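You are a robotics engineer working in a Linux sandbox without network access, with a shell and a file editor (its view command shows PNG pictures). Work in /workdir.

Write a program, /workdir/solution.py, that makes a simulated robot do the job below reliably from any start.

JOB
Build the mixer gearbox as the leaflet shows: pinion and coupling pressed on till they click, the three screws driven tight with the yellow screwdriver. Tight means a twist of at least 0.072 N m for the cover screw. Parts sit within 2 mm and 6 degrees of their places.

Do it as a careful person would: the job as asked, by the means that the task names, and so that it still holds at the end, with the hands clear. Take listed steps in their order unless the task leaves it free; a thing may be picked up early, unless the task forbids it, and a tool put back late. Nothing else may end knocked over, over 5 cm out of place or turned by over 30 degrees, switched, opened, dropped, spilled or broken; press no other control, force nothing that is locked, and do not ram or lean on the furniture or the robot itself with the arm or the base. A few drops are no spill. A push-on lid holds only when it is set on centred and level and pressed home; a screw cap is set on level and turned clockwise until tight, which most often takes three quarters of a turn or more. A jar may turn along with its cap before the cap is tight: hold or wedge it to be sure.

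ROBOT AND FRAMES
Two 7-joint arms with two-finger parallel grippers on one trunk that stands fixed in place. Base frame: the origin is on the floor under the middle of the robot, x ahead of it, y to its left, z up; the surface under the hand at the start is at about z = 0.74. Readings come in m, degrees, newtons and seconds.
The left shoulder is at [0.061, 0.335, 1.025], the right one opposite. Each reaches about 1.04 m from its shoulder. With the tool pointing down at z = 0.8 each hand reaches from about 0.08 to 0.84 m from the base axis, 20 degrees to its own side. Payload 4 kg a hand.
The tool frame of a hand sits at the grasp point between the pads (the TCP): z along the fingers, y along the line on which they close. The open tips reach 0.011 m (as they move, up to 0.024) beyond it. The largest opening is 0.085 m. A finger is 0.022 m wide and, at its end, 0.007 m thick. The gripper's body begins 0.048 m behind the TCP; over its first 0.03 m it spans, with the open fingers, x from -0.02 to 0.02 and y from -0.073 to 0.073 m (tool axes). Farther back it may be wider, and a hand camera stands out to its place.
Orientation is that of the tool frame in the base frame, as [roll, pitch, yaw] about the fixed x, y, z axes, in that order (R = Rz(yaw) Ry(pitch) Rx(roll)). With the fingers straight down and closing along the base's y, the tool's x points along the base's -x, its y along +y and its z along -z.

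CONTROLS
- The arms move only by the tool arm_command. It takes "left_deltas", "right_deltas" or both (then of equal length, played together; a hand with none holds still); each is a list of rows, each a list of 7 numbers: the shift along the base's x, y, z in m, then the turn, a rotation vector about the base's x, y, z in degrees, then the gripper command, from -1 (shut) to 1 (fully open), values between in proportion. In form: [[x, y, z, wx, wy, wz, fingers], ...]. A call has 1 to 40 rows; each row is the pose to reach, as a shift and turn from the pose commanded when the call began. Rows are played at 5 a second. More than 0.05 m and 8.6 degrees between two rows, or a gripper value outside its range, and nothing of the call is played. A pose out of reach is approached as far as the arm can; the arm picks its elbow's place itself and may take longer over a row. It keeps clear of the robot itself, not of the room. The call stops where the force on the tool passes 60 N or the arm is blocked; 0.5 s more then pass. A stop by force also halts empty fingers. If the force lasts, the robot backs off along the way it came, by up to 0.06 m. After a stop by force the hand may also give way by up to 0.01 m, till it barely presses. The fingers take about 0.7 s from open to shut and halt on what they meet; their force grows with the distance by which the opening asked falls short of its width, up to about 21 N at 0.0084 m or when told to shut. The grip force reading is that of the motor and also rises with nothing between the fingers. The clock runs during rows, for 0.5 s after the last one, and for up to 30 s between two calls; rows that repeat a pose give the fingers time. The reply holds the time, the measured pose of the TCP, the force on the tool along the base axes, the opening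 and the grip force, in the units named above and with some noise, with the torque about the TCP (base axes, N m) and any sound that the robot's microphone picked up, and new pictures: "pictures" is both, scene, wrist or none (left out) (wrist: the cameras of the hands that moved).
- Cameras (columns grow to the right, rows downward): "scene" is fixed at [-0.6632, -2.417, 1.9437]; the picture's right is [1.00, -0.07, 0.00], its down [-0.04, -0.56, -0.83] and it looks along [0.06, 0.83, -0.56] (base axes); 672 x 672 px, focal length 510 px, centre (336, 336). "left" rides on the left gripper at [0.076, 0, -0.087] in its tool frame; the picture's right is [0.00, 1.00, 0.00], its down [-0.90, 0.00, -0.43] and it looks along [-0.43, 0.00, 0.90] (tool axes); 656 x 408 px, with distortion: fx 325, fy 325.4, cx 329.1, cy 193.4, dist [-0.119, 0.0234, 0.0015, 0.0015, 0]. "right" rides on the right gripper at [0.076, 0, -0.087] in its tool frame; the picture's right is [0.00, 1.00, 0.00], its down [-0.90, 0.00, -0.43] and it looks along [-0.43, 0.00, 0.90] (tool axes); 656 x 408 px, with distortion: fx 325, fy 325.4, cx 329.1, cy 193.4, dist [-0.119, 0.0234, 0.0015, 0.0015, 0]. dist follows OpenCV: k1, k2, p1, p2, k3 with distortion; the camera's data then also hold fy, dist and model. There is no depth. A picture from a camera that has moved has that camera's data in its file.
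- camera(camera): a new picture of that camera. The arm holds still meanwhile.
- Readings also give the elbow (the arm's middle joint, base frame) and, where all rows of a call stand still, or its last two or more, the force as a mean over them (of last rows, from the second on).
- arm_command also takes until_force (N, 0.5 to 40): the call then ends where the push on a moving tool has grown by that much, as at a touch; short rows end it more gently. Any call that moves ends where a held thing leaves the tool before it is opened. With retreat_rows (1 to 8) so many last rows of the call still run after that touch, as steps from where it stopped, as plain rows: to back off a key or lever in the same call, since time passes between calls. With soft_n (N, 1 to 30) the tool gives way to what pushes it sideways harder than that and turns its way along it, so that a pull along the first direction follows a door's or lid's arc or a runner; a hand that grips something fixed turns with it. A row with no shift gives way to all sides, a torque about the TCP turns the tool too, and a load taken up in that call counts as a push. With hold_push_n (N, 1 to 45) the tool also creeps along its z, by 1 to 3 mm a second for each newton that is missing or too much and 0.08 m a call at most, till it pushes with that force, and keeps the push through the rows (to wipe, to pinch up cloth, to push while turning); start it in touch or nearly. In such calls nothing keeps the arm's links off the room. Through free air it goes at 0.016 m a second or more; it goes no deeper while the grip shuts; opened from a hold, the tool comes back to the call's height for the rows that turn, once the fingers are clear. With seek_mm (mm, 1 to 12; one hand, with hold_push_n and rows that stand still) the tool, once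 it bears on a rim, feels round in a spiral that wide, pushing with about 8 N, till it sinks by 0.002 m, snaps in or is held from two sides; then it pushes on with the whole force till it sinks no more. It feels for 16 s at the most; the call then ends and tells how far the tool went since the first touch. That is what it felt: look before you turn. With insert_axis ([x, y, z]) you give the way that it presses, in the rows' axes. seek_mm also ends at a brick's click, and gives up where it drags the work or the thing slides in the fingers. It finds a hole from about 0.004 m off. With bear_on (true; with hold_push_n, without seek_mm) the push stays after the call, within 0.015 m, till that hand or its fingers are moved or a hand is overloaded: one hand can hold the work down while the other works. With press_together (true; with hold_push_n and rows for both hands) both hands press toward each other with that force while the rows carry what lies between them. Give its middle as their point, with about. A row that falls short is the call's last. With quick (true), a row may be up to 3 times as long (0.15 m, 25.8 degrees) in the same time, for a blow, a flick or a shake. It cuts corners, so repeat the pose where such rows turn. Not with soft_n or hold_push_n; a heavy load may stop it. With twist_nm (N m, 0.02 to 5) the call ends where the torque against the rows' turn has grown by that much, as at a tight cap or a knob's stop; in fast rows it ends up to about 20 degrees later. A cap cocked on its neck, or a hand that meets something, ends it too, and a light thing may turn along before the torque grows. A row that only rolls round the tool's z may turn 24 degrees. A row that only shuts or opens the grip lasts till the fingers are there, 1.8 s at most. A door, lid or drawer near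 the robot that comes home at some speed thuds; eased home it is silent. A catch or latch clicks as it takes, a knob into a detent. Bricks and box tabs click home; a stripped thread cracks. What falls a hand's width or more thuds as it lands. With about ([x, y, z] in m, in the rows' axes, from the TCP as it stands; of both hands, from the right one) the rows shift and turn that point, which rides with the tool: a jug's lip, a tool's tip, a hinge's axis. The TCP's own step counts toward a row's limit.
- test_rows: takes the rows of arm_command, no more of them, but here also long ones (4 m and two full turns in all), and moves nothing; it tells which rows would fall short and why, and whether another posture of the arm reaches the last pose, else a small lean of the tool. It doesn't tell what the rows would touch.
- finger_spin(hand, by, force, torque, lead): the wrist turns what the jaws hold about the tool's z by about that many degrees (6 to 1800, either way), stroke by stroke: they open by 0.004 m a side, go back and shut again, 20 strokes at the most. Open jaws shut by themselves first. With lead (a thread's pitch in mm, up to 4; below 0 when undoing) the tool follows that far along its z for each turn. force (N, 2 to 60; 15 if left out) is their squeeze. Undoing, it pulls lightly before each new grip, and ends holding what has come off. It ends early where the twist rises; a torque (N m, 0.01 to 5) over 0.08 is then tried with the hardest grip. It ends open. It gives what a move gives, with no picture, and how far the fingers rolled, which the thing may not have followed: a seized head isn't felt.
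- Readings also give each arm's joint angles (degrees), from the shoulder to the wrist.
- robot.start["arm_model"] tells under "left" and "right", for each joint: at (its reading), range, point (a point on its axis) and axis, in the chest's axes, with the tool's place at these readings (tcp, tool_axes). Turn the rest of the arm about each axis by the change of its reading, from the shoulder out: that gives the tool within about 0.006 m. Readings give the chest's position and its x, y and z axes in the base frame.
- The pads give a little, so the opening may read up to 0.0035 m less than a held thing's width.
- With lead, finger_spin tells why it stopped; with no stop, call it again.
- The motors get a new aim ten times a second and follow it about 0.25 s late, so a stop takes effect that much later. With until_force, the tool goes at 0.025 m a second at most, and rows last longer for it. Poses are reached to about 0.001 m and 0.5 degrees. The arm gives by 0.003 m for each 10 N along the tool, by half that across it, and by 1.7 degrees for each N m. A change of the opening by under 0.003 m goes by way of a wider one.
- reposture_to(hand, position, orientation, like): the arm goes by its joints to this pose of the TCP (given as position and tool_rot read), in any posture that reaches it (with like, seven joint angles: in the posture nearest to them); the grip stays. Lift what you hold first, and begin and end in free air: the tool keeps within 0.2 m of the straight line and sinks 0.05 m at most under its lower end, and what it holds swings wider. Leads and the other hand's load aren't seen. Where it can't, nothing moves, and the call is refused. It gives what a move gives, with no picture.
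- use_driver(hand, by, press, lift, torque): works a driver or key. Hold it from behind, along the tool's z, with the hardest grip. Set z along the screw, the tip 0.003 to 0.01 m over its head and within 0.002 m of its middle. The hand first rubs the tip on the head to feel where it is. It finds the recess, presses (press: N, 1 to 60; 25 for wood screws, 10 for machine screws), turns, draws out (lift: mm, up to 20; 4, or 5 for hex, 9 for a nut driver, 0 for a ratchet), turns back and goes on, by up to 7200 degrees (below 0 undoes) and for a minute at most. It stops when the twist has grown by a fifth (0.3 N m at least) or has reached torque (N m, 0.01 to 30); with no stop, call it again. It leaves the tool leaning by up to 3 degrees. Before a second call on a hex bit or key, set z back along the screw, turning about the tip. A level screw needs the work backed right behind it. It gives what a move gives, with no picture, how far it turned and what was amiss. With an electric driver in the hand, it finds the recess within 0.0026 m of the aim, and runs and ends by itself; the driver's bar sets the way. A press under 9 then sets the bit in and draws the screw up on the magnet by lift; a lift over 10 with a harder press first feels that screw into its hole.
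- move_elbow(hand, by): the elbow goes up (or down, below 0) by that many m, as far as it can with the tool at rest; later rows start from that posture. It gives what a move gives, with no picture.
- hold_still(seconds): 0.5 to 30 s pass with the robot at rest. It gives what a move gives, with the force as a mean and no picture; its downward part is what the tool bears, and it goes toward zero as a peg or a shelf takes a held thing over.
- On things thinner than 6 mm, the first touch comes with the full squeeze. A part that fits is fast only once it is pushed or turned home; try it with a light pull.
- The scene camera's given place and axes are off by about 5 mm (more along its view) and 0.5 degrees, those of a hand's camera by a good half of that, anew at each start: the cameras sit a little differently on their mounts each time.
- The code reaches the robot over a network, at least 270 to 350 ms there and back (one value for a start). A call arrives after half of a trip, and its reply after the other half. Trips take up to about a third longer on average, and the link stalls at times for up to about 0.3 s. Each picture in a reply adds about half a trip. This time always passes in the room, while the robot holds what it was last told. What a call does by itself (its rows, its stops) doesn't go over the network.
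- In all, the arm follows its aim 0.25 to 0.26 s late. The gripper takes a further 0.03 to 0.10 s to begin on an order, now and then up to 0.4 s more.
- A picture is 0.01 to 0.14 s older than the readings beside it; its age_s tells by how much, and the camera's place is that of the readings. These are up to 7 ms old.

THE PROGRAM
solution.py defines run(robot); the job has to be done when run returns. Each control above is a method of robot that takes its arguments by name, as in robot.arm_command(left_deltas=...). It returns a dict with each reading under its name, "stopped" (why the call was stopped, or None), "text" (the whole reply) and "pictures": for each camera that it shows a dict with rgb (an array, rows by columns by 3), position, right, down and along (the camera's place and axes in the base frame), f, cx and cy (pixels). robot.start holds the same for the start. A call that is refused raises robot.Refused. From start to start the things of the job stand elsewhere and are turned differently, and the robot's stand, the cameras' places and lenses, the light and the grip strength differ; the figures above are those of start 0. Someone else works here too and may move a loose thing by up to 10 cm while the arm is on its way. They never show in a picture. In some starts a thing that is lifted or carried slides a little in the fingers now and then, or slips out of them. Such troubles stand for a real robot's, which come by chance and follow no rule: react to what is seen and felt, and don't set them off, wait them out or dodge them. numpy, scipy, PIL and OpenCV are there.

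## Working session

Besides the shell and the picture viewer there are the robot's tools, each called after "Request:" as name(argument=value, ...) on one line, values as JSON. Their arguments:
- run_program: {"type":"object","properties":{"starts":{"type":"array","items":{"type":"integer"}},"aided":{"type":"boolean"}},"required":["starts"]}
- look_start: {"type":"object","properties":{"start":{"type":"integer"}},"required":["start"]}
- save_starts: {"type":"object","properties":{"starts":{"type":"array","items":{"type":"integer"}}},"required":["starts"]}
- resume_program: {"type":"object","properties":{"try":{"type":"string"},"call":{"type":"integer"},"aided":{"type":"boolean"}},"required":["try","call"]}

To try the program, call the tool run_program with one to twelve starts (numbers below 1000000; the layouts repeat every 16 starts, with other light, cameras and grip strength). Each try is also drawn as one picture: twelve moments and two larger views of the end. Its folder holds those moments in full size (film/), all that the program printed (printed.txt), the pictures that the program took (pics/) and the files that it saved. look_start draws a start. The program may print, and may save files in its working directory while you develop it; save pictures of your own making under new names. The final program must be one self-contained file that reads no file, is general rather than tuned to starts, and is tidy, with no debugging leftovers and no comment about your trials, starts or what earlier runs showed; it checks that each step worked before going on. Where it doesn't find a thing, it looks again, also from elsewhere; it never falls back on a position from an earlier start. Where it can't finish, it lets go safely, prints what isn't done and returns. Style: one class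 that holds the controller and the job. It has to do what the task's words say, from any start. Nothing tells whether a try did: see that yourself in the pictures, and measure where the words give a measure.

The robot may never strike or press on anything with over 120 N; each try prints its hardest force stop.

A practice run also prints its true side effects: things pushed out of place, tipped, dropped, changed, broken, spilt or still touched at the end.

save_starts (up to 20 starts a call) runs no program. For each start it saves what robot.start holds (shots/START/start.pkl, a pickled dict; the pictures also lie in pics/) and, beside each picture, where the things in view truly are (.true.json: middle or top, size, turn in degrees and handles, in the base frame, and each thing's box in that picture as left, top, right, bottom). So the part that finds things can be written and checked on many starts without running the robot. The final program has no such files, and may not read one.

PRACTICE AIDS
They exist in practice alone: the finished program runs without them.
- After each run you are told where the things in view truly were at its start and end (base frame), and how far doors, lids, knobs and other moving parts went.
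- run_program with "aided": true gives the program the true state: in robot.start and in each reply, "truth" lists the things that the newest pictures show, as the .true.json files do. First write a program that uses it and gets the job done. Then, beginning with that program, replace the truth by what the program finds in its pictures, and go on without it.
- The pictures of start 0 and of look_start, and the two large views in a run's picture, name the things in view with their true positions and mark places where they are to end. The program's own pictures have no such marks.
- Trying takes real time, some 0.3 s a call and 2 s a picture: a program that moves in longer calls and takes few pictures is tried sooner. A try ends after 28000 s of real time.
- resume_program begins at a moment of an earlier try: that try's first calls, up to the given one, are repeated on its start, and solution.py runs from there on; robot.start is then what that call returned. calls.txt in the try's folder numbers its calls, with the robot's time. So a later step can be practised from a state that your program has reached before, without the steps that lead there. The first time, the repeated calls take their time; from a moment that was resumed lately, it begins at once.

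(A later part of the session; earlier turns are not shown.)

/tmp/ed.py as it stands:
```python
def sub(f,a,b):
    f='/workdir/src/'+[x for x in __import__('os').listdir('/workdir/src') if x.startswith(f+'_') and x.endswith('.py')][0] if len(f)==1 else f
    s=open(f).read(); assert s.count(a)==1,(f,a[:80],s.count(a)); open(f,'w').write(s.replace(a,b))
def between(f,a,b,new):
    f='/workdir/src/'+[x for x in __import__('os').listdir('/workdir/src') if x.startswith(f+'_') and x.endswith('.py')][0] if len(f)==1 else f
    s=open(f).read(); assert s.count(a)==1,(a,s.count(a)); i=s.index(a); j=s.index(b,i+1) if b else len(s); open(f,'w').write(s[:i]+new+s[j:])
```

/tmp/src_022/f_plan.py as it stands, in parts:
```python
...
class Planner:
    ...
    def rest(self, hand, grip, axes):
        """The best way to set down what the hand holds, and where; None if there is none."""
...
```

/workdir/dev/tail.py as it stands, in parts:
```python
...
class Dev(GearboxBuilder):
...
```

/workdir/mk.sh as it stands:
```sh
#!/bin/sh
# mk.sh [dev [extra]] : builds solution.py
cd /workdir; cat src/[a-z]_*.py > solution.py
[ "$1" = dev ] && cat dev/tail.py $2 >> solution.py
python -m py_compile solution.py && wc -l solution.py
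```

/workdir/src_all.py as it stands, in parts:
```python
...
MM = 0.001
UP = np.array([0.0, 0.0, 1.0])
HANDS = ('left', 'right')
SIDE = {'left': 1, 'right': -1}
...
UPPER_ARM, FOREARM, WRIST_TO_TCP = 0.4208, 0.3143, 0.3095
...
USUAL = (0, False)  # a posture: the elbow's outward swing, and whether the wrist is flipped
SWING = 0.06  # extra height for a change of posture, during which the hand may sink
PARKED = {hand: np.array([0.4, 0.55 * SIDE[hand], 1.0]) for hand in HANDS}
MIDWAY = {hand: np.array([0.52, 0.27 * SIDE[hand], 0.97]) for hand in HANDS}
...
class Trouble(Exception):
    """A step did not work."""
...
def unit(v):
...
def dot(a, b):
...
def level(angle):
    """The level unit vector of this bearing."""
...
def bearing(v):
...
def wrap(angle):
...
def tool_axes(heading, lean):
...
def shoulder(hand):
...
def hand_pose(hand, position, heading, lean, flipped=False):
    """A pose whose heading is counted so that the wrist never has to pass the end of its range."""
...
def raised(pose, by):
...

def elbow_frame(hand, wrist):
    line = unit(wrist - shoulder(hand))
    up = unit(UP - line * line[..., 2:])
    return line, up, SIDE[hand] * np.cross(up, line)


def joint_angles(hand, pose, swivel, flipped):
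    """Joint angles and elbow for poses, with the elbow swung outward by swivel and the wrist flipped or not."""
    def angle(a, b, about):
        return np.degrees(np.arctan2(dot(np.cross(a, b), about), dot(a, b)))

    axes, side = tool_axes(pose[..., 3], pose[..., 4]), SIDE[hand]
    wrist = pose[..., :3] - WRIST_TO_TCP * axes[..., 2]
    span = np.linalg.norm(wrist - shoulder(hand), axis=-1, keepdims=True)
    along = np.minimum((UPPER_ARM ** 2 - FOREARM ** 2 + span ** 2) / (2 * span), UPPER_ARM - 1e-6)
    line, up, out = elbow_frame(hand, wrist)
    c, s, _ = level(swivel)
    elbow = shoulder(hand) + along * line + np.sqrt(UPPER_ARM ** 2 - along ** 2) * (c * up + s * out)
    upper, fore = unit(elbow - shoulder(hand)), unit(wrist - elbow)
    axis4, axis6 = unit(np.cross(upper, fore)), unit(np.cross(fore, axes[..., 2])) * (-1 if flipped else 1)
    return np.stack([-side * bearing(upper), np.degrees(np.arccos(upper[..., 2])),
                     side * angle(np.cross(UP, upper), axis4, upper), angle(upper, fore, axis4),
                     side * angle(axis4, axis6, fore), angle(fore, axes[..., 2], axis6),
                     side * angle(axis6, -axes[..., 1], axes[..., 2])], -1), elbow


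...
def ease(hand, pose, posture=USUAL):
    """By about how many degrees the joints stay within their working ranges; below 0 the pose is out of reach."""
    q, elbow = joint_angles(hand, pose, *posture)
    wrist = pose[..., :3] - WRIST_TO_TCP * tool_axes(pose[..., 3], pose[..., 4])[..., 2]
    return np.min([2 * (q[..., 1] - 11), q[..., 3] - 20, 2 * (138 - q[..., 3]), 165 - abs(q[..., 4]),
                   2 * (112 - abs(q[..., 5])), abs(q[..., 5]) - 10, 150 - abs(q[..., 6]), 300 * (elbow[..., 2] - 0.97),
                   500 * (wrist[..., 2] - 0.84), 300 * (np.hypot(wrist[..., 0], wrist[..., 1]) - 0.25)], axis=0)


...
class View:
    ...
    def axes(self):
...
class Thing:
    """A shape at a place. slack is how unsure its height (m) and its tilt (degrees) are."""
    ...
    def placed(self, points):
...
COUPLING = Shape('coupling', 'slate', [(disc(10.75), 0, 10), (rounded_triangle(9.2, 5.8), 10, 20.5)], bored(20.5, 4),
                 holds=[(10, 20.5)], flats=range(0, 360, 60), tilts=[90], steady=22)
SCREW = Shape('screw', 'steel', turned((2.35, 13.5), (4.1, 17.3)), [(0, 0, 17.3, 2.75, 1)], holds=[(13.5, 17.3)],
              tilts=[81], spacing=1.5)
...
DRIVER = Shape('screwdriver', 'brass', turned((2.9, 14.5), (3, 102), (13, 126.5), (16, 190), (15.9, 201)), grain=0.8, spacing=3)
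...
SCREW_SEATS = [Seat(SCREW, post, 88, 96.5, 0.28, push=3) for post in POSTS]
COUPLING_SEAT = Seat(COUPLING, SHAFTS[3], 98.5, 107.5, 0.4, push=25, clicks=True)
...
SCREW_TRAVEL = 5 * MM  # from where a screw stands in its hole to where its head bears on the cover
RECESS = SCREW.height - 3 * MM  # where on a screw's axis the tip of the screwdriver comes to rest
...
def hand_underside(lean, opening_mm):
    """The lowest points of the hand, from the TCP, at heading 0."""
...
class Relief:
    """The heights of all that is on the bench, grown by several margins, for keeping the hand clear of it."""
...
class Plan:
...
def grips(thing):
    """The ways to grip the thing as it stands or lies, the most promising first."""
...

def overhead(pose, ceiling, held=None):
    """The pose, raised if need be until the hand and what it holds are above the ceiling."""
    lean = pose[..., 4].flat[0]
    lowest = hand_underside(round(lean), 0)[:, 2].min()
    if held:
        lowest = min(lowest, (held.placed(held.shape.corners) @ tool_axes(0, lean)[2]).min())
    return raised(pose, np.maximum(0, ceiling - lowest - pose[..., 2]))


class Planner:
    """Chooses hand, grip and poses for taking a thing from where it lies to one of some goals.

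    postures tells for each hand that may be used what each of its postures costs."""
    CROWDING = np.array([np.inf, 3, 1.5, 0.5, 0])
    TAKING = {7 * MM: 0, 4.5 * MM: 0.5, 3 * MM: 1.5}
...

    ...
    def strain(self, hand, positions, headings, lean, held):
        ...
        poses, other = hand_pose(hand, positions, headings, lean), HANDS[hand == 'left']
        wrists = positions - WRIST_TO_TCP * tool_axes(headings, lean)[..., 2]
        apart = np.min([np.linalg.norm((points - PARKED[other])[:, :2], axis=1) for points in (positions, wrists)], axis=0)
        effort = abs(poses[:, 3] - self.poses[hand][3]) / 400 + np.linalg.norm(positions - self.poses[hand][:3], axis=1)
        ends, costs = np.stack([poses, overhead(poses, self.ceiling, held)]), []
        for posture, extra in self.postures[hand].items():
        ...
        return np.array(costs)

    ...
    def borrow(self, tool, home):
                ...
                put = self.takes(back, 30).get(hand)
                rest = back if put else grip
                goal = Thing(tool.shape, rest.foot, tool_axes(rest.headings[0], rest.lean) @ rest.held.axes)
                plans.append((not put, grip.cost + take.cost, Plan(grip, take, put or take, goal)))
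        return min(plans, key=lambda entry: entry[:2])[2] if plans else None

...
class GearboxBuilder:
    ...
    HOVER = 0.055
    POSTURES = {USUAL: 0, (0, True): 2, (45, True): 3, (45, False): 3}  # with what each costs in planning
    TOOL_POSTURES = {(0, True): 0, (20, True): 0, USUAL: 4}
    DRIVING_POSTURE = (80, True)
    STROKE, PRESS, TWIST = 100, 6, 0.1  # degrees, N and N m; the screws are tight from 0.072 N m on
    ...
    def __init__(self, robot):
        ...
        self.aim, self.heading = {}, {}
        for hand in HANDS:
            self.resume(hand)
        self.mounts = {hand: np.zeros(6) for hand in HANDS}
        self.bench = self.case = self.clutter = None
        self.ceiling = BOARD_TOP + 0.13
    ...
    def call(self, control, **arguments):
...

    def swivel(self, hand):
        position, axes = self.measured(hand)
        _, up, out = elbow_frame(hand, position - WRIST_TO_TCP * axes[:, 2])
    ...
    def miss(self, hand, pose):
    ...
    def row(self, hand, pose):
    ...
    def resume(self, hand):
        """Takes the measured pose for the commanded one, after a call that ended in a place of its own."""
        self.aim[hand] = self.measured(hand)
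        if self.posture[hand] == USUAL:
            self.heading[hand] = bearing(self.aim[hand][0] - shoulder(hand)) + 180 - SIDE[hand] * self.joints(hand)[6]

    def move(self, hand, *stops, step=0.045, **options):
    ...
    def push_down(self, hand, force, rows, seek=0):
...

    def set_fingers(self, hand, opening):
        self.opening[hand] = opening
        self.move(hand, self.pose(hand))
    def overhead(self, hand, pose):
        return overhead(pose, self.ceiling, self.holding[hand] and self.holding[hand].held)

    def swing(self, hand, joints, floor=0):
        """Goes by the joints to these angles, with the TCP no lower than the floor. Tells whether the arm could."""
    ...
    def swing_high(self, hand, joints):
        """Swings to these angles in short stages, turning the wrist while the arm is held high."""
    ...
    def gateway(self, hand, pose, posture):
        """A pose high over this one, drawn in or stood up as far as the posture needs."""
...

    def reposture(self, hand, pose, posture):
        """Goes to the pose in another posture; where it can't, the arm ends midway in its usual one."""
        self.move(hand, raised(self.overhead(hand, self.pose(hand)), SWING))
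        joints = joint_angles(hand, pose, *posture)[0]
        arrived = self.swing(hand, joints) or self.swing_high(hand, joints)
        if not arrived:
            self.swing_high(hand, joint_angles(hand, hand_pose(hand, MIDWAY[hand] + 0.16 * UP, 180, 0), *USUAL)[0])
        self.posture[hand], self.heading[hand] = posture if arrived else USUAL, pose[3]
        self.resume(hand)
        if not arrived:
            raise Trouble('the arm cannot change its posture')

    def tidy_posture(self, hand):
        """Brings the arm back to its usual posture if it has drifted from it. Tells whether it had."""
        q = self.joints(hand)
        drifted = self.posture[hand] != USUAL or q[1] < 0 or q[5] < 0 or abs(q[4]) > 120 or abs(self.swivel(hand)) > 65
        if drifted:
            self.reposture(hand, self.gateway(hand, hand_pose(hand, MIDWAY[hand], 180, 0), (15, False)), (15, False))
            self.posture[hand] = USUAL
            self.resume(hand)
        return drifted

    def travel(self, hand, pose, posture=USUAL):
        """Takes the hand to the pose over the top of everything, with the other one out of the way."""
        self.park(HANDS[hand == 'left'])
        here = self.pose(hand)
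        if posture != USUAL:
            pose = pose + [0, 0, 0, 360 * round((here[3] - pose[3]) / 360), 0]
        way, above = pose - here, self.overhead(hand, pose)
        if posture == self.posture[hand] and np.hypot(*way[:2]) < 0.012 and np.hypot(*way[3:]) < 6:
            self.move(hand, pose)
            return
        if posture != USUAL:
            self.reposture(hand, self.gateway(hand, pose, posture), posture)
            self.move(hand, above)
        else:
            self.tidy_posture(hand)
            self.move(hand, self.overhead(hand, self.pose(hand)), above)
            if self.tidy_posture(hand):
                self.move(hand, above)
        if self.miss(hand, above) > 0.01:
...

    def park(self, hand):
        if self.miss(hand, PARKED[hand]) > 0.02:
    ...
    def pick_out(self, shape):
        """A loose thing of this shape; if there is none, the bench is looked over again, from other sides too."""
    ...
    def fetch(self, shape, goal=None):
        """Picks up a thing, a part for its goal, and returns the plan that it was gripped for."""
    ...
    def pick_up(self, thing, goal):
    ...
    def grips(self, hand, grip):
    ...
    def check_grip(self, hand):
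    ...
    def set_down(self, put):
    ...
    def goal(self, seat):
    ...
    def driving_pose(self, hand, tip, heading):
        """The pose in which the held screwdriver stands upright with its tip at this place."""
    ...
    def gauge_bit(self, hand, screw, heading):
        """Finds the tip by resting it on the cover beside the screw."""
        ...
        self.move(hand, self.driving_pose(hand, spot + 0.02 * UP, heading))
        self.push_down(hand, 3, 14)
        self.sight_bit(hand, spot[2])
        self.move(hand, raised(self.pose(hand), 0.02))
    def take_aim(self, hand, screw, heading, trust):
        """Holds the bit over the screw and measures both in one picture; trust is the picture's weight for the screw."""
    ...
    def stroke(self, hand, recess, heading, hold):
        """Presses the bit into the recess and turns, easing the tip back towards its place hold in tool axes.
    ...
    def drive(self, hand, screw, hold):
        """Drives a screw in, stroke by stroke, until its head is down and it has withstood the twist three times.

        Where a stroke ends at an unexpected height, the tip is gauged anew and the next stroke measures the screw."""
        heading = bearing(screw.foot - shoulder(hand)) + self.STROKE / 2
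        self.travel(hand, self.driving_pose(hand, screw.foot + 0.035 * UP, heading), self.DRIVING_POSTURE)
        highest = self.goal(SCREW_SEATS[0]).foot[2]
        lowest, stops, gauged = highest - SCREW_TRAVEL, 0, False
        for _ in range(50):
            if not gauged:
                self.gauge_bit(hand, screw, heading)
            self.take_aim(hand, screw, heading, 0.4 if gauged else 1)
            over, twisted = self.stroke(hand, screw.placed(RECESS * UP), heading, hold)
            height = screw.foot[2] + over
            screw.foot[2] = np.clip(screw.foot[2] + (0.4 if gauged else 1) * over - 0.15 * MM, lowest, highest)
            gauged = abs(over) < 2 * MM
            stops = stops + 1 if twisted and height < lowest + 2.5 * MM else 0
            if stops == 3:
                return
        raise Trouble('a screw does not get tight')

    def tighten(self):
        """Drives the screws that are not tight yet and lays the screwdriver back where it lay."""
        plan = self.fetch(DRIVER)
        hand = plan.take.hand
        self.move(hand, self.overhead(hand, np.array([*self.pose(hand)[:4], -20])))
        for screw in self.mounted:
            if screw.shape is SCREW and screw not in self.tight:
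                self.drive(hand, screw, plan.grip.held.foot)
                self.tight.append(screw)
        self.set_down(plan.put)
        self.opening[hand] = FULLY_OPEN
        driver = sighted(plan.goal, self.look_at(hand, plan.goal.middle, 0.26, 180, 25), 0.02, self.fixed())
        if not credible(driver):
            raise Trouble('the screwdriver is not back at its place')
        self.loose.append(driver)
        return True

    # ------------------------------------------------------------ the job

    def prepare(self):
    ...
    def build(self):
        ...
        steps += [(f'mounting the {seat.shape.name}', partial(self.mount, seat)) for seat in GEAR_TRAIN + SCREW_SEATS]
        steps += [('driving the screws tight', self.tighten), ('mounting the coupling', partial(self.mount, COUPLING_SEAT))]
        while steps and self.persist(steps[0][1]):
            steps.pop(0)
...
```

```bash
cd /workdir; cp -r src /tmp/src_bak_024; cat > /tmp/e1.py <<'EOF'
exec(open('/tmp/ed.py').read())
sub('g',"""    POSTURES = {USUAL: 0, (0, True): 2, (45, True): 3, (45, False): 3}  # with what each costs in planning
    TOOL_POSTURES = {(0, True): 0, (20, True): 0, USUAL: 4}
""","""    POSTURES = {USUAL: 0, (45, False): 3}  # with what each costs in planning
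    TOOL_POSTURES = {(0, True): 0, (20, True): 0}
""")
sub('g',"""    def swivel(self, hand):
""","""    def flipped(self, hand):
        return self.joints(hand)[5] < 0

    def swivel(self, hand):
""")
sub('g',"""        if self.posture[hand] == USUAL:
            self.heading[hand] =""","""        if self.posture[hand] == USUAL and not self.flipped(hand):
            self.heading[hand] =""")
between('g',"    def reposture(self","    def park(self",'''    def reposture(self, hand, pose, posture):
        """Goes to the pose in another posture; where it can't, the arm goes back to where it began."""
        self.move(hand, raised(self.overhead(hand, self.pose(hand)), SWING))
        start, joints = self.joints(hand), joint_angles(hand, pose, *posture)[0]
        arrived = self.swing(hand, joints) or self.swing_high(hand, joints)
        if arrived:
            self.posture[hand], self.heading[hand] = posture, pose[3]
        else:
            self.swing_high(hand, start)
        self.resume(hand)
        if not arrived:
            raise Trouble('the arm cannot change its posture')

    def can_assume(self, hand, posture):
        """A swing does not flip the wrist of a loaded hand; that happens only by itself, in the course of a move."""
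        return not self.holding[hand] or self.flipped(hand) == posture[1]

    def tidy_posture(self, hand):
        """Brings the arm back to its usual posture if it has drifted from it. Tells whether it did."""
        q = self.joints(hand)
        drifted = self.posture[hand] != USUAL or q[1] < 0 or q[5] < 0 or abs(q[4]) > 120 or abs(self.swivel(hand)) > 65
        if not drifted or not self.can_assume(hand, USUAL):
            return False
        self.reposture(hand, self.gateway(hand, hand_pose(hand, MIDWAY[hand], 180, 0), (15, False)), (15, False))
        self.posture[hand] = USUAL
        self.resume(hand)
        return True

    def travel(self, hand, pose, posture=USUAL):
        """Takes the hand to the pose over the top of everything, with the other one out of the way."""
        self.park(HANDS[hand == 'left'])
        here = self.pose(hand)
        if posture != USUAL:
            pose = pose + [0, 0, 0, 360 * round((here[3] - pose[3]) / 360), 0]
        way, above = pose - here, self.overhead(hand, pose)
        if posture == self.posture[hand] and np.hypot(*way[:2]) < 0.012 and np.hypot(*way[3:]) < 6:
            self.move(hand, pose)
            return
        if posture != USUAL and self.can_assume(hand, posture):
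            self.reposture(hand, self.gateway(hand, pose, posture), posture)
            self.move(hand, above)
        else:
            self.tidy_posture(hand)
            self.move(hand, self.overhead(hand, self.pose(hand)), above)
            if self.tidy_posture(hand):
                self.move(hand, above)
        if self.miss(hand, above) > 0.01:
            raise Trouble('the place is out of reach')
        self.move(hand, pose)

''')
sub('g',"""    def set_fingers(self, hand, opening):
""",'''    def unroll(self, hand):
        """Levels the line of the jaws, which a move that fell short may have left aslant."""
        *way, fingers = self.row(hand, self.pose(hand))
        count = int(np.linalg.norm(way[3:]) / 8)
        if count:
            self.call('arm_command', **{hand + '_deltas': [[*row, fingers] for row in np.linspace(0, way, count + 2).tolist()]})
            self.resume(hand)

    def set_fingers(self, hand, opening):
''')
sub('g',"""        for hand in HANDS:
            self.move(hand, self.overhead(hand, self.pose(hand)), step=0.015)
""","""        for hand in HANDS:
            self.unroll(hand)
            self.move(hand, self.overhead(hand, self.pose(hand)), step=0.015)
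""")
# C
sub('g',"return overhead(pose, self.ceiling,","return overhead(hand, pose, self.ceiling,")
sub('f',"overhead(poses, self.ceiling, held)","overhead(hand, poses, self.ceiling, held)")
between('f',"def overhead(pose","class Planner",'''def overhead(hand, pose, ceiling, held=None):
    """The pose, raised if need be until the hand and what it holds are above the ceiling.
    Where that would overstretch the arm, the hand leans a little towards the shoulder."""
    lean = pose[..., 4].flat[0]
    lowest = hand_underside(round(lean), 0)[:, 2].min()
    if held:
        lowest = min(lowest, (held.placed(held.shape.corners) @ tool_axes(0, lean)[2]).min())
    high = raised(pose, np.maximum(0, ceiling - lowest - pose[..., 2]))
    before, after = (np.linalg.norm(wrist_of(end) - shoulder(hand), axis=-1) for end in (pose, high))
    excess = np.clip(after - np.maximum(before, UPPER_ARM + FOREARM - 0.02), 0, 0.03)
    high[..., 4] -= np.degrees(excess / WRIST_TO_TCP) * dot(level(pose[..., 3]), unit(pose[..., :3] - shoulder(hand)))
    return high


''')
sub('f',"""        wrists = positions - WRIST_TO_TCP * tool_axes(headings, lean)[..., 2]
        apart = np.min([np.linalg.norm((points - PARKED[other])[:, :2], axis=1) for points in (positions, wrists)], axis=0)
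""","""        apart = np.min([np.linalg.norm((points - PARKED[other])[:, :2], axis=1) for points in (positions, wrist_of(poses))], axis=0)
""")
sub('a',"def elbow_frame(",'''def wrist_of(pose):
    return pose[..., :3] - WRIST_TO_TCP * tool_axes(pose[..., 3], pose[..., 4])[..., 2]


def elbow_frame(''')
sub('a',"""    axes, side = tool_axes(pose[..., 3], pose[..., 4]), SIDE[hand]
    wrist = pose[..., :3] - WRIST_TO_TCP * axes[..., 2]
""","""    axes, wrist, side = tool_axes(pose[..., 3], pose[..., 4]), wrist_of(pose), SIDE[hand]
""")
sub('a',"""    q, elbow = joint_angles(hand, pose, *posture)
    wrist = pose[..., :3] - WRIST_TO_TCP * tool_axes(pose[..., 3], pose[..., 4])[..., 2]
""","""    (q, elbow), wrist = joint_angles(hand, pose, *posture), wrist_of(pose)
""")
# B
sub('g',"""        self.push_down(hand, 3, 14)
        self.sight_bit""","""        self.push_down(hand, 3, 36)
        self.check_grip(hand)
        if self.reading[hand + '_force'][2] < 0.5:
            raise Trouble('the bit does not come to rest on the cover')
        self.sight_bit""")
between('g','        """Drives a screw in, stroke',"    # ------------------------------------------------------------ the job",'''        """Drives a screw in, stroke by stroke, until its head is down and it has withstood the twist three times.

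        Where a stroke ends at an unexpected height, the tip is gauged anew."""
        heading = bearing(screw.foot - shoulder(hand)) + self.STROKE / 2
        self.travel(hand, self.driving_pose(hand, screw.foot + 0.035 * UP, heading), self.DRIVING_POSTURE)
        highest = self.goal(SCREW_SEATS[0]).foot[2]
        lowest, stops, gauged = highest - SCREW_TRAVEL, 0, False
        for _ in range(48):
            if not gauged:
                self.gauge_bit(hand, screw, heading)
            self.take_aim(hand, screw, heading, 0.4 if gauged else 1)
            over, twisted = self.stroke(hand, screw.placed(RECESS * UP), heading, hold)
            down = abs(over) < 2 * MM and screw.foot[2] < lowest + 2 * MM
            screw.foot[2] = np.clip(screw.foot[2] + 0.4 * np.clip(over, -2 * MM, 2 * MM) - 0.15 * MM, lowest, highest)
            gauged = abs(over) < 2 * MM and (down or not twisted)
            stops = stops + 1 if twisted and down else 0
            if stops == 3:
                return
        raise Trouble('a screw does not get tight')

    def tighten(self):
        """Drives the screws that are not tight yet and lays the screwdriver back.
        Returns True once there is nothing left to do and the screwdriver is seen at its home."""
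        screws = [screw for screw in self.mounted if screw.shape is SCREW and screw not in self.tight]
        if not screws:
            driver, home = self.pick_out(DRIVER), self.driver_home
            if np.linalg.norm(driver.middle - home.middle) < 0.025 and abs(wrap(bearing(driver.axis) - bearing(home.axis))) < 16:
                return True
        plan = self.fetch(DRIVER)
        hand = plan.take.hand
        for screw in screws:
            if screw is screws[0]:
                self.move(hand, self.overhead(hand, np.array([*self.pose(hand)[:4], -20])))
            self.drive(hand, screw, plan.grip.held.foot)
            self.tight.append(screw)
        self.set_down(plan.put)
        return False

''')
EOF
python /tmp/e1.py; grep -n "plan.goal\|\.goal" src/*.py; cat /tmp/v6.py
```

```text
src/g_job.py:460:        hand, goal, lift = put.hand, self.goal(seat), (seat.entry - seat.height + 2) * MM
src/g_job.py:492:        goal = self.goal(seat)
src/g_job.py:494:        if plan.goal is not goal:
src/g_job.py:584:        highest = self.goal(SCREW_SEATS[0]).foot[2]
exec(open('/workdir/dev/off.py').read())
import re,time
d='/workdir/runs/024_start15'; n=int(re.search(r'!! fetch #\d+ v(\d+)',open(d+'/log.txt').read())[1])
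m=lastmounts(d); sv=[lv(d,i,m) for i in range(n+1,n+9)]; k=lv(d,n); case=k.case
B=Bench(refine(Thing(BOARD,case.foot-[.0256,0,.014],np.eye(3)),sv,[case],4*MM),sv)
for w in sv: w.overlook(B.edges)
fixed=[case]+k.mounted; loose=B.find(Counter([COUPLING,DRIVER]),sv,fixed); cl=B.clutter(sv,fixed+loose)
c=[t for t in loose if t.shape is COUPLING][0]; print(c.middle,c.tilt)
for name,fx in (('built',fixed),('bare',[case])):
  R=Relief(B,fx,cl); seen={}
  for g in grips(c):
    pos=g.foot-tool_axes(g.headings,g.lean)@g.held.foot; room=min(R.room(pos,g.headings,g.lean,g.width)[0],R.room(pos,g.headings,g.lean,g.width+.006)[0])
    e=[[round(float(ease(h,p,USUAL)[0])) for p in (hand_pose(h,pos,g.headings,g.lean),overhead(hand_pose(h,pos,g.headings,g.lean),.884,g.held))] for h in HANDS]
    key=(round(g.headings[0]),g.lean)
    if room>seen.get(key,(-1,))[0]: seen[key]=(int(room),e)
  print(name); print('\n'.join(f'{k} {v}' for k,v in sorted(seen.items()) if max(v[1][0][0],v[1][1][0])>-15))
mont([full(sv[4]),full(sv[5])],2)
```

```bash
cd /workdir; cat > /tmp/e2.py <<'EOF'
exec(open('/tmp/ed.py').read())
between('g','    def tighten(self):',"    # ------------------------------------------------------------ the job",'''    def tighten(self):
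        """Drives the screws that are not tight yet and lays the screwdriver down again."""
        screws = [screw for screw in self.mounted if screw.shape is SCREW and screw not in self.tight]
        if screws:
            plan = self.fetch(DRIVER)
            hand = plan.take.hand
            self.move(hand, self.overhead(hand, np.array([*self.pose(hand)[:4], -20])))
            for screw in screws:
                self.drive(hand, screw, plan.grip.held.foot)
                self.tight.append(screw)
            self.set_down(plan.put)
        self.stale = True
        return True

    def return_driver(self):
        """Tells whether the screwdriver is seen at its home; if it is not, it is taken there."""
        driver, home = self.pick_out(DRIVER), self.driver_home
        at_home = np.linalg.norm(driver.middle - home.middle) < 0.03 and driver.axis @ home.axis > np.cos(np.radians(20))
        if not at_home:
            self.set_down(self.pick_up(driver, None).put)
        return at_home

''')
sub('g',"""        steps += [('driving the screws tight', self.tighten), ('mounting the coupling', partial(self.mount, COUPLING_SEAT))]
""","""        steps += [('driving the screws tight', self.tighten), ('mounting the coupling', partial(self.mount, COUPLING_SEAT)),
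                  ('laying the screwdriver back', self.return_driver)]
""")
sub('f',"""                rest = back if put else grip
                goal = Thing(tool.shape, rest.foot, tool_axes(rest.headings[0], rest.lean) @ rest.held.axes)
                plans.append((not put, grip.cost + take.cost, Plan(grip, take, put or take, goal)))
""","""                plans.append((not put, grip.cost + take.cost, Plan(grip, take, put or take, home if put else tool)))
""")
EOF
python /tmp/e2.py; sed -i 's/overhead(hand_pose(h,pos/overhead(h,hand_pose(h,pos/' /tmp/v6.py; cat >> /tmp/v6.py <<'EOF'
P=Planner(Relief(B,fixed+[t for t in loose if t is not c],cl),.884,{h:hand_pose(h,MIDWAY[h],180,0) for h in HANDS},{h:{USUAL:0,(45,False):3} for h in HANDS})
goal=Thing(COUPLING,case.placed(np.array([46,0,98.5])*MM),case.axes)
p=P.plan(grips(c),[goal]); print(p and (p.take,p.put,overhead(p.take.hand,p.take.pose,.884,p.grip.held)))
EOF
python /tmp/v6.py
```

```text
[ 0.7907 -0.0321  0.7636] 4.122940033309676e-05
built
(-229, 20) (0, [[5, 2], [-20, -20]])
(-229, 25) (0, [[19, 8], [-20, -20]])
(-229, 30) (0, [[29, 22], [-20, -20]])
(-169, 15) (4, [[-20, -20], [6, 5]])
(-169, 20) (0, [[-20, -20], [24, 13]])
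(-169, 25) (0, [[6, -1], [28, 26]])
(-169, 30) (0, [[17, 7], [18, 33]])
(-109, 20) (0, [[-20, -20], [2, -17]])
(-109, 25) (0, [[-20, -20], [12, 2]])
(-109, 30) (0, [[-20, -20], [20, 11]])
(-49, -30) (0, [[11, 4], [-20, -20]])
(-49, -25) (0, [[4, -1], [-20, -20]])
(-49, -20) (0, [[-1, -2], [-20, -20]])
(11, -30) (0, [[17, 7], [-4, -10]])
(11, -25) (0, [[6, -1], [-11, -14]])
(11, -20) (0, [[-20, -20], [-14, -16]])
(71, -30) (0, [[-20, -20], [20, 11]])
(71, -25) (0, [[-20, -20], [12, 2]])
(71, -20) (0, [[-20, -20], [2, -17]])
bare
(-229, 20) (4, [[0, -5], [-20, -20]])
(-229, 25) (3, [[17, 7], [-20, -20]])
(-229, 30) (3, [[27, 19], [-20, -20]])
(-169, 15) (4, [[-20, -20], [10, 6]])
(-169, 20) (4, [[-20, -20], [22, 11]])
(-169, 25) (3, [[4, -4], [29, 25]])
(-169, 30) (2, [[17, 7], [18, 33]])
(-109, 20) (2, [[-20, -20], [-1, -20]])
(-109, 25) (0, [[-20, -20], [12, 2]])
(-109, 30) (0, [[-20, -20], [20, 11]])
(-49, -30) (3, [[10, 4], [-20, -20]])
(-49, -25) (3, [[3, -1], [-20, -20]])
(-49, -20) (4, [[-2, -5], [-20, -20]])
(11, -30) (0, [[17, 7], [-4, -10]])
(11, -25) (1, [[5, -3], [-11, -14]])
(11, -20) (3, [[-20, -20], [-14, -16]])
(71, -30) (0, [[-20, -20], [20, 11]])
(71, -25) (0, [[-20, -20], [12, 2]])
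(71, -20) (2, [[-20, -20], [-1, -20]])
(Reach(hand='right', pose=array([  0.7922,  -0.0342,   0.7936, 191.2316,  15.    ]), posture=(0, False), opening=np.float64(0.039400000000000004), cost=np.float64(1.8216799510463808)), Reach(hand='right', pose=array([  0.6906,  -0.1491,   0.8921, 180.    ,  15.    ]), posture=(0, False), opening=np.float64(0.0374), cost=np.float64(0.22414955882988974)), array([  0.7922,  -0.0342,   0.9243, 191.2316,  19.1573]))
```

```bash
cd /workdir; cat > dev/x1.py <<'EOF'

Dev.ATTEMPTS = 6
EOF
./mk.sh dev dev/x1.py; (timeout 500 python dev/mock.py 6 | tail -12); tail -5 /tmp/mock/log.txt | cut -c1-200
```

```text
1886 solution.py
Trouble: the fingers did not close on the white gear.
Trouble: the long bush is not in the fingers as it should be.
Trouble: the screwdriver is not in the fingers as it should be.
Trouble: the screwdriver is not in the fingers as it should be.
The gearbox is built.
   grasp r185/0 w 25.4/25.4 open 39 held [ 0.  -2.3 32.6] plan [ 0.  -2.3 32.6] q [ 4 26  0 98  0 56  6]
     #888 t0 arm_command r {'hold_push_n': 25, 'seek_mm': 3} [ 690.2 -147.8  836.6] F [-0.2, -0.3, 0.7] T [0.01, -0.01, -0.04] w25.4 q [ 17  59   0  50   0  72 -17]  ['snap']
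   insert r163/0 foot-goal [  0.   0. -49.] F [-0.2, -0.3, 0.7]
   inspect v185 m0.60 ? | case ?
MOUNTED coupling t0 rt93 #894
```

Request:
run_program(starts=[17,20,28,24,26,31,27,19,21,22,29,25], aided=true)

```text
start 17: the program ran to its end; ended at 2548 s after 1113 calls; force stops 0; side effects: none; picture: runs/025_start17/film.png
truly, at the start (base frame, m): white gear middle [0.676, 0.207, 0.763], turned -105.0 degrees; blue gear middle [0.401, 0.262, 0.767], turned -85.0 degrees; black gear middle [0.651, 0.306, 0.78], turned -29.0 degrees; long bush middle [0.589, 0.399, 0.763], turned -45.0 degrees; short bush middle [0.394, -0.112, 0.746], turned -90.0 degrees; ball bearing middle [0.5, 0.251, 0.759], turned 25.0 degrees; gearbox cover middle [0.653, -0.185, 0.772], turned 12.0 degrees; brass pinion middle [0.547, 0.387, 0.763], turned 38.0 degrees; cover screw middle [0.541, 0.171, 0.763], turned 23.0 degrees; cover screw middle [0.696, -0.033, 0.763], turned -176.0 degrees; cover screw middle [0.469, -0.091, 0.763], turned -51.0 degrees; drive coupling middle [0.505, 0.126, 0.764], turned 53.0 degrees; cross screwdriver middle [0.46, -0.215, 0.769], turned -90.0 degrees; gear case middle [0.59, 0.05, 0.802], turned -90.0 degrees; green work board middle [0.565, 0.05, 0.752], turned -90.0 degrees
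truly, at the end (base frame, m): black gear middle [0.59, 0.004, 0.836], turned 69.0 degrees; gearbox cover middle [0.589, 0.05, 0.855], turned -90.0 degrees; brass pinion middle [0.59, 0.102, 0.819], turned 55.0 degrees; cover screw middle [0.59, 0.125, 0.846], turned -86.0 degrees; drive coupling middle [0.592, 0.005, 0.863], turned 29.0 degrees; cross screwdriver middle [0.463, -0.199, 0.769], turned -91.0 degrees
Trouble: the move was stopped: stopped in row 11 (left hand): the held thing left the tool; the commanded pose is now the measured one.
Trouble: the blue gear is not where it was seen.
The gearbox is built.

start 20: the program ran to its end; ended at 985 s after 371 calls; force stops 0; side effects: none; picture: runs/025_start20/film.png
truly, at the start (base frame, m): white gear middle [0.713, 0.274, 0.763], turned -152.0 degrees; blue gear middle [0.431, 0.102, 0.767], turned -128.0 degrees; black gear middle [0.522, 0.316, 0.78], turned 36.0 degrees; long bush middle [0.598, -0.113, 0.763], turned 37.0 degrees; short bush middle [0.405, -0.194, 0.759], turned 102.0 degrees; gearbox cover middle [0.625, -0.23, 0.772], turned -90.0 degrees; brass pinion middle [0.605, 0.319, 0.763], turned 179.0 degrees; cover screw middle [0.504, -0.146, 0.763], turned 178.0 degrees; cover screw middle [0.39, -0.082, 0.743], turned -84.0 degrees; cover screw middle [0.714, -0.152, 0.763], turned 91.0 degrees; drive coupling middle [0.365, 0.048, 0.75], turned -104.0 degrees; cross screwdriver middle [0.46, -0.265, 0.769], turned -90.0 degrees; gear case middle [0.59, 0.0, 0.802], turned -90.0 degrees; green work board middle [0.565, 0.0, 0.752], turned -90.0 degrees
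truly, at the end (base frame, m): white gear middle [0.589, 0.022, 0.819], turned -131.0 degrees; gearbox cover middle [0.589, 0.0, 0.855], turned -90.0 degrees; brass pinion middle [0.59, 0.052, 0.819], turned -121.0 degrees; cover screw middle [0.59, 0.075, 0.851], turned -178.0 degrees; cover screw middle [0.652, -0.033, 0.757], turned 10.0 degrees; cross screwdriver middle [0.46, -0.265, 0.769], turned -90.0 degrees
Trouble: the move was stopped: stopped in row 11 (left hand): the held thing left the tool; the commanded pose is now the measured one.
Trouble: the screw is not where it was seen.
Trouble: the screw is not in the fingers as it should be.
Trouble: the move was stopped: stopped in row 3 (left hand): the held thing left the tool; the commanded pose is now the measured one.
Trouble: the move was stopped: stopped in row 1 (left hand): the held thing left the tool; the commanded pose is now the measured one.
Trouble: there is no way to grip the screw.
Not done: mounting the screw, mounting the screw, driving the screws tight, mounting the coupling, laying the screwdriver back.

start 28: the program ran to its end; ended at 930 s after 345 calls; force stops 0; side effects: none; picture: runs/025_start28/film.png
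truly, at the start (base frame, m): white gear middle [0.665, 0.289, 0.763], turned 54.0 degrees; blue gear middle [0.537, 0.273, 0.767], turned -59.0 degrees; black gear middle [0.656, 0.097, 0.78], turned 146.0 degrees; long bush middle [0.567, 0.193, 0.763], turned -39.0 degrees; short bush middle [0.623, -0.196, 0.759], turned -26.0 degrees; ball bearing middle [0.552, 0.149, 0.759], turned 35.0 degrees; gearbox cover middle [0.709, -0.351, 0.77], turned -102.0 degrees; brass pinion middle [0.438, 0.024, 0.747], turned -95.0 degrees; cover screw middle [0.719, -0.097, 0.763], turned -68.0 degrees; cover screw middle [0.754, -0.004, 0.763], turned 123.0 degrees; cover screw middle [0.436, -0.056, 0.749], turned -57.0 degrees; drive coupling middle [0.479, -0.039, 0.764], turned -110.0 degrees; gear case middle [0.64, -0.05, 0.802], turned -90.0 degrees; cross screwdriver middle [0.51, -0.315, 0.769], turned -90.0 degrees; green work board middle [0.615, -0.05, 0.752], turned -90.0 degrees
truly, at the end (base frame, m): white gear middle [0.623, -0.031, 0.824], turned 21.0 degrees; blue gear middle [0.621, -0.063, 0.827], turned -62.0 degrees; black gear middle [0.645, 0.094, 0.78], turned 135.0 degrees; long bush middle [0.567, 0.193, 0.763], turned -39.0 degrees; ball bearing middle [0.552, 0.149, 0.759], turned 35.0 degrees; gearbox cover middle [0.709, -0.351, 0.769], turned -102.0 degrees; brass pinion middle [0.624, -0.001, 0.826], turned -135.0 degrees; cover screw middle [0.719, -0.097, 0.763], turned -68.0 degrees; cover screw middle [0.754, -0.004, 0.763], turned 123.0 degrees; cross screwdriver middle [0.51, -0.315, 0.769], turned -90.0 degrees
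Trouble: the black gear does not go onto its seat.
Trouble: the black gear does not go onto its seat.
Trouble: the black gear does not go onto its seat.
Trouble: the black gear does not go onto its seat.
Trouble: the move was stopped: stopped in row 7 (right hand): the held thing left the tool; the commanded pose is now the measured one.
Trouble: the black gear does not go onto its seat.
Not done: mounting the black gear, mounting the long bush, mounting the short bush, mounting the bearing, mounting the cover, mounting the screw, mounting the screw, mounting the screw, driving the screws tight, mounting the coupling, laying the screwdriver back.

start 24: the program ran to its end; ended at 2794 s after 1168 calls; force stops 0; side effects: none; picture: runs/025_start24/film.png
truly, at the start (base frame, m): white gear middle [0.282, 0.004, 0.756], turned -164.0 degrees; blue gear middle [0.59, 0.177, 0.767], turned -63.0 degrees; black gear middle [0.275, 0.14, 0.765], turned 19.0 degrees; long bush middle [0.618, -0.084, 0.763], turned -145.0 degrees; short bush middle [0.399, -0.047, 0.759], turned -179.0 degrees; ball bearing middle [0.45, -0.21, 0.759], turned 92.0 degrees; gearbox cover middle [0.512, -0.238, 0.772], turned 32.0 degrees; brass pinion middle [0.552, 0.114, 0.763], turned 70.0 degrees; cover screw middle [0.32, -0.137, 0.763], turned -167.0 degrees; cover screw middle [0.584, -0.12, 0.763], turned -169.0 degrees; cover screw middle [0.302, -0.061, 0.763], turned -112.0 degrees; drive coupling middle [0.454, 0.068, 0.764], turned -79.0 degrees; cross screwdriver middle [0.36, -0.315, 0.769], turned -90.0 degrees; gear case middle [0.49, -0.05, 0.802], turned -90.0 degrees; green work board middle [0.465, -0.05, 0.752], turned -90.0 degrees
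truly, at the end (base frame, m): gearbox cover middle [0.49, -0.049, 0.855], turned -90.0 degrees; brass pinion middle [0.49, 0.002, 0.819], turned 80.0 degrees; cover screw middle [0.49, 0.025, 0.846], turned 162.0 degrees; drive coupling middle [0.491, -0.098, 0.863], turned -70.0 degrees; cross screwdriver middle [0.356, -0.32, 0.769], turned -90.0 degrees
Trouble: the bit does not come to rest on the cover.
The gearbox is built.

start 26: the program ran to its end; ended at 2273 s after 981 calls; force stops 0; side effects: none; picture: runs/025_start26/film.png
truly, at the start (base frame, m): white gear middle [0.355, 0.2, 0.763], turned -180.0 degrees; blue gear middle [0.357, 0.295, 0.767], turned -103.0 degrees; black gear middle [0.454, 0.33, 0.78], turned 77.0 degrees; long bush middle [0.559, 0.143, 0.763], turned -131.0 degrees; short bush middle [0.552, -0.076, 0.759], turned 63.0 degrees; ball bearing middle [0.464, 0.173, 0.759], turned -168.0 degrees; gearbox cover middle [0.565, -0.262, 0.768], turned -96.0 degrees; brass pinion middle [0.575, 0.043, 0.763], turned -21.0 degrees; cover screw middle [0.357, 0.048, 0.763], turned 77.0 degrees; cover screw middle [0.338, -0.085, 0.763], turned -85.0 degrees; cover screw middle [0.389, 0.061, 0.763], turned -51.0 degrees; drive coupling middle [0.406, -0.201, 0.764], turned -94.0 degrees; cross screwdriver middle [0.36, -0.215, 0.769], turned -90.0 degrees; gear case middle [0.49, 0.05, 0.802], turned -90.0 degrees; green work board middle [0.465, 0.05, 0.752], turned -90.0 degrees; leaflet middle [0.767, 0.082, 0.873], turned -96.0 degrees
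truly, at the end (base frame, m): gearbox cover middle [0.489, 0.05, 0.855], turned -90.0 degrees; cover screw middle [0.456, -0.019, 0.846], turned 43.0 degrees; cover screw middle [0.524, -0.019, 0.846], turned -117.0 degrees; drive coupling middle [0.49, 0.001, 0.863], turned -90.0 degrees; cross screwdriver middle [0.363, -0.214, 0.769], turned -91.0 degrees
Trouble: the fingers did not close on the long bush.
The gearbox is built.

start 31: the program ran to its end; ended at 1175 s after 376 calls; force stops 0; side effects: none; picture: runs/025_start31/film.png
truly, at the start (base frame, m): white gear middle [0.65, 0.109, 0.763], turned -109.0 degrees; blue gear middle [0.515, 0.088, 0.767], turned -155.0 degrees; black gear middle [0.521, -0.003, 0.78], turned 124.0 degrees; long bush middle [0.718, 0.219, 0.763], turned 140.0 degrees; short bush middle [0.6, 0.092, 0.759], turned -137.0 degrees; ball bearing middle [0.603, 0.006, 0.759], turned 37.0 degrees; gearbox cover middle [0.725, -0.33, 0.772], turned -90.0 degrees; brass pinion middle [0.593, -0.218, 0.763], turned -131.0 degrees; cover screw middle [0.675, 0.016, 0.763], turned 133.0 degrees; cover screw middle [0.749, -0.213, 0.763], turned 143.0 degrees; cover screw middle [0.811, -0.367, 0.763], turned -14.0 degrees; drive coupling middle [0.793, -0.03, 0.764], turned 42.0 degrees; cross screwdriver middle [0.56, -0.365, 0.769], turned -90.0 degrees
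truly, at the end (base frame, m): white gear middle [0.69, -0.079, 0.819], turned -67.0 degrees; blue gear middle [0.69, -0.111, 0.823], turned -81.0 degrees; black gear middle [0.69, -0.147, 0.836], turned -163.0 degrees; gearbox cover middle [0.69, -0.101, 0.855], turned -91.0 degrees; drive coupling middle [0.793, -0.029, 0.764], turned 42.0 degrees; cross screwdriver middle [0.56, -0.365, 0.769], turned -90.0 degrees
Trouble: the fingers did not close on the pinion.
Trouble: the move was stopped: stopped in row 9 (left hand): the held thing left the tool; the commanded pose is now the measured one.
Trouble: the screw was not found.
Not done: mounting the screw, driving the screws tight, mounting the coupling, laying the screwdriver back.

start 27: the program ran to its end; ended at 2463 s after 1067 calls; force stops 0; side effects: none; picture: runs/025_start27/film.png
truly, at the start (base frame, m): white gear middle [0.473, 0.216, 0.763], turned 149.0 degrees; blue gear middle [0.74, 0.202, 0.767], turned 88.0 degrees; black gear middle [0.63, 0.242, 0.78], turned -70.0 degrees; long bush middle [0.539, 0.263, 0.763], turned 78.0 degrees; short bush middle [0.558, 0.18, 0.759], turned -111.0 degrees; ball bearing middle [0.46, -0.231, 0.759], turned 80.0 degrees; gearbox cover middle [0.697, -0.306, 0.772], turned -34.0 degrees; brass pinion middle [0.671, 0.141, 0.763], turned 129.0 degrees; cover screw middle [0.442, 0.061, 0.749], turned -44.0 degrees; cover screw middle [0.559, -0.347, 0.763], turned 51.0 degrees; drive coupling middle [0.497, -0.027, 0.764], turned -163.0 degrees; gear case middle [0.64, -0.05, 0.802], turned -90.0 degrees; cross screwdriver middle [0.51, -0.315, 0.769], turned -90.0 degrees; green work board middle [0.615, -0.05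, 0.752], turned -90.0 degrees
truly, at the end (base frame, m): gearbox cover middle [0.64, -0.049, 0.855], turned -90.0 degrees; brass pinion middle [0.64, 0.003, 0.819], turned 128.0 degrees; cover screw middle [0.64, 0.026, 0.846], turned 7.0 degrees; drive coupling middle [0.638, -0.097, 0.863], turned -130.0 degrees; cross screwdriver middle [0.514, -0.302, 0.769], turned -91.0 degrees
Trouble: the white gear is not where it was seen.
The gearbox is built.

start 19: the program ran to its end; ended at 2444 s after 1027 calls; force stops 0; side effects: none; picture: runs/025_start19/film.png
truly, at the start (base frame, m): white gear middle [0.504, 0.177, 0.763], turned 28.0 degrees; blue gear middle [0.673, 0.049, 0.767], turned -100.0 degrees; black gear middle [0.712, 0.135, 0.78], turned 146.0 degrees; long bush middle [0.571, 0.011, 0.763], turned -99.0 degrees; short bush middle [0.533, 0.226, 0.759], turned -168.0 degrees; ball bearing middle [0.504, 0.008, 0.759], turned -103.0 degrees; gearbox cover middle [0.702, -0.343, 0.772], turned -117.0 degrees; brass pinion middle [0.582, 0.06, 0.763], turned 18.0 degrees; cover screw middle [0.747, -0.081, 0.763], turned 31.0 degrees; cover screw middle [0.46, -0.063, 0.763], turned -30.0 degrees; cover screw middle [0.459, -0.092, 0.763], turned -96.0 degrees; drive coupling middle [0.743, -0.124, 0.764], turned -164.0 degrees; cross screwdriver middle [0.51, -0.365, 0.769], turned -90.0 degrees; gear case middle [0.64, -0.1, 0.802], turned -90.0 degrees; green work board middle [0.615, -0.1, 0.752], turned -90.0 degrees
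truly, at the end (base frame, m): gearbox cover middle [0.639, -0.099, 0.855], turned -90.0 degrees; brass pinion middle [0.64, -0.047, 0.819], turned 8.0 degrees; cover screw middle [0.64, -0.024, 0.846], turned -11.0 degrees; drive coupling middle [0.638, -0.147, 0.863], turned -130.0 degrees; cross screwdriver middle [0.509, -0.365, 0.769], turned -91.0 degrees
Trouble: the screwdriver has shifted in the fingers.
Trouble: the fingers did not close on the coupling.
The gearbox is built.

start 21: the program ran to its end; ended at 967 s after 359 calls; force stops 0; side effects: none; picture: runs/025_start21/film.png
truly, at the start (base frame, m): white gear middle [0.394, 0.08, 0.76], turned 159.0 degrees; blue gear middle [0.71, 0.13, 0.767], turned 62.0 degrees; black gear middle [0.418, 0.275, 0.78], turned -145.0 degrees; long bush middle [0.419, -0.225, 0.763], turned -41.0 degrees; short bush middle [0.688, 0.03, 0.759], turned -77.0 degrees; ball bearing middle [0.701, -0.133, 0.759], turned 149.0 degrees; gearbox cover middle [0.619, -0.275, 0.772], turned -86.0 degrees; brass pinion middle [0.639, 0.356, 0.763], turned 47.0 degrees; cover screw middle [0.581, -0.113, 0.763], turned -138.0 degrees; cover screw middle [0.471, -0.075, 0.763], turned -6.0 degrees; cover screw middle [0.425, -0.178, 0.763], turned 116.0 degrees; drive coupling middle [0.376, -0.144, 0.75], turned 86.0 degrees; gear case middle [0.59, 0.0, 0.802], turned -90.0 degrees; cross screwdriver middle [0.46, -0.265, 0.769], turned -90.0 degrees; green work board middle [0.565, 0.0, 0.752], turned -90.0 degrees
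truly, at the end (base frame, m): gearbox cover middle [0.589, 0.0, 0.855], turned -90.0 degrees; brass pinion middle [0.589, 0.052, 0.819], turned 107.0 degrees; cover screw middle [0.589, 0.075, 0.851], turned 117.0 degrees; drive coupling middle [0.376, -0.144, 0.75], turned 86.0 degrees
Trouble: the screwdriver is not in the fingers as it should be.
Trouble: there is no way to grip the screwdriver.
Trouble: there is no way to grip the screwdriver.
Trouble: there is no way to grip the screwdriver.
Trouble: there is no way to grip the screwdriver.
Trouble: there is no way to grip the screwdriver.
Not done: driving the screws tight, mounting the coupling, laying the screwdriver back.

start 22: the program ran to its end; ended at 355 s after 68 calls; force stops 0; side effects: none; picture: runs/025_start22/film.png
truly, at the start (base frame, m): white gear middle [0.561, 0.143, 0.763], turned -111.0 degrees; blue gear middle [0.736, 0.042, 0.767], turned 178.0 degrees; black gear middle [0.79, -0.119, 0.78], turned -168.0 degrees; long bush middle [0.489, 0.094, 0.746], turned 90.0 degrees; short bush middle [0.815, 0.023, 0.759], turned 70.0 degrees; ball bearing middle [0.519, 0.002, 0.759], turned 5.0 degrees; gearbox cover middle [0.753, -0.379, 0.771], turned 13.0 degrees; brass pinion middle [0.586, -0.053, 0.763], turned 71.0 degrees; cover screw middle [0.496, -0.145, 0.749], turned 26.0 degrees; cover screw middle [0.539, -0.102, 0.763], turned 33.0 degrees; cover screw middle [0.701, -0.216, 0.763], turned -162.0 degrees; drive coupling middle [0.504, -0.304, 0.764], turned 158.0 degrees; cross screwdriver middle [0.56, -0.365, 0.769], turned -90.0 degrees; gear case middle [0.69, -0.1, 0.802], turned -90.0 degrees; green work board middle [0.665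, -0.1, 0.752], turned -90.0 degrees
truly, at the end (base frame, m): white gear middle [0.561, 0.143, 0.763], turned -111.0 degrees; blue gear middle [0.736, 0.042, 0.767], turned 178.0 degrees; long bush middle [0.489, 0.094, 0.746], turned 90.0 degrees; short bush middle [0.815, 0.023, 0.759], turned 70.0 degrees; gearbox cover middle [0.753, -0.379, 0.771], turned 13.0 degrees; drive coupling middle [0.504, -0.304, 0.764], turned 158.0 degrees; cross screwdriver middle [0.56, -0.365, 0.769], turned -90.0 degrees
Trouble: the white gear was not found.
Not done: mounting the white gear, mounting the blue gear, mounting the black gear, mounting the long bush, mounting the short bush, mounting the bearing, mounting the cover, mounting the screw, mounting the screw, mounting the screw, driving the screws tight, mounting the coupling, laying the screwdriver back.

start 29: the program ran to its end; ended at 2399 s after 1012 calls; force stops 0; side effects: none; picture: runs/025_start29/film.png
truly, at the start (base frame, m): white gear middle [0.41, 0.094, 0.763], turned 37.0 degrees; blue gear middle [0.555, 0.097, 0.767], turned -95.0 degrees; black gear middle [0.49, 0.235, 0.78], turned 20.0 degrees; long bush middle [0.554, 0.226, 0.763], turned -113.0 degrees; short bush middle [0.643, 0.226, 0.759], turned 170.0 degrees; ball bearing middle [0.405, -0.08, 0.759], turned 117.0 degrees; gearbox cover middle [0.619, -0.345, 0.772], turned -84.0 degrees; brass pinion middle [0.716, -0.01, 0.763], turned -41.0 degrees; cover screw middle [0.696, -0.178, 0.763], turned -41.0 degrees; cover screw middle [0.502, -0.393, 0.763], turned 146.0 degrees; drive coupling middle [0.409, -0.203, 0.764], turned 40.0 degrees; gear case middle [0.59, -0.1, 0.802], turned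 -90.0 degrees; cross screwdriver middle [0.46, -0.365, 0.769], turned -90.0 degrees; green work board middle [0.565, -0.1, 0.752], turned -90.0 degrees; leaflet middle [0.858, -0.157, 0.873], turned -87.0 degrees
truly, at the end (base frame, m): gearbox cover middle [0.59, -0.101, 0.855], turned -90.0 degrees; brass pinion middle [0.589, -0.049, 0.819], turned -1.0 degrees; cover screw middle [0.589, -0.026, 0.846], turned 29.0 degrees; cross screwdriver middle [0.462, -0.367, 0.769], turned -91.0 degrees
Trouble: the bit does not come to rest on the cover.
The gearbox is built.

start 25: the program ran to its end; ended at 2457 s after 1015 calls; force stops 0; side effects: none; picture: runs/025_start25/film.png
truly, at the start (base frame, m): white gear middle [0.333, 0.01, 0.756], turned 16.0 degrees; blue gear middle [0.371, 0.277, 0.767], turned -10.0 degrees; black gear middle [0.605, 0.129, 0.78], turned 168.0 degrees; long bush middle [0.503, 0.323, 0.763], turned 59.0 degrees; short bush middle [0.463, 0.09, 0.759], turned 171.0 degrees; ball bearing middle [0.65, 0.209, 0.759], turned 30.0 degrees; gearbox cover middle [0.601, -0.215, 0.769], turned 175.0 degrees; brass pinion middle [0.365, 0.108, 0.763], turned 171.0 degrees; cover screw middle [0.411, -0.054, 0.763], turned -65.0 degrees; cover screw middle [0.387, -0.081, 0.763], turned -45.0 degrees; drive coupling middle [0.453, -0.236, 0.764], turned -179.0 degrees; cross screwdriver middle [0.41, -0.265, 0.769], turned -90.0 degrees; gear case middle [0.54, 0.0, 0.802], turned -90.0 degrees; green work board middle [0.515, 0.0, 0.752], turned -90.0 degrees; leaflet middle [0.84, 0.088, 0.873], turned -101.0 degrees
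truly, at the end (base frame, m): gearbox cover middle [0.539, 0.001, 0.855], turned -90.0 degrees; brass pinion middle [0.539, 0.053, 0.819], turned 141.0 degrees; cover screw middle [0.539, 0.076, 0.846], turned -80.0 degrees; cross screwdriver middle [0.413, -0.255, 0.769], turned -91.0 degrees
The gearbox is built.
```

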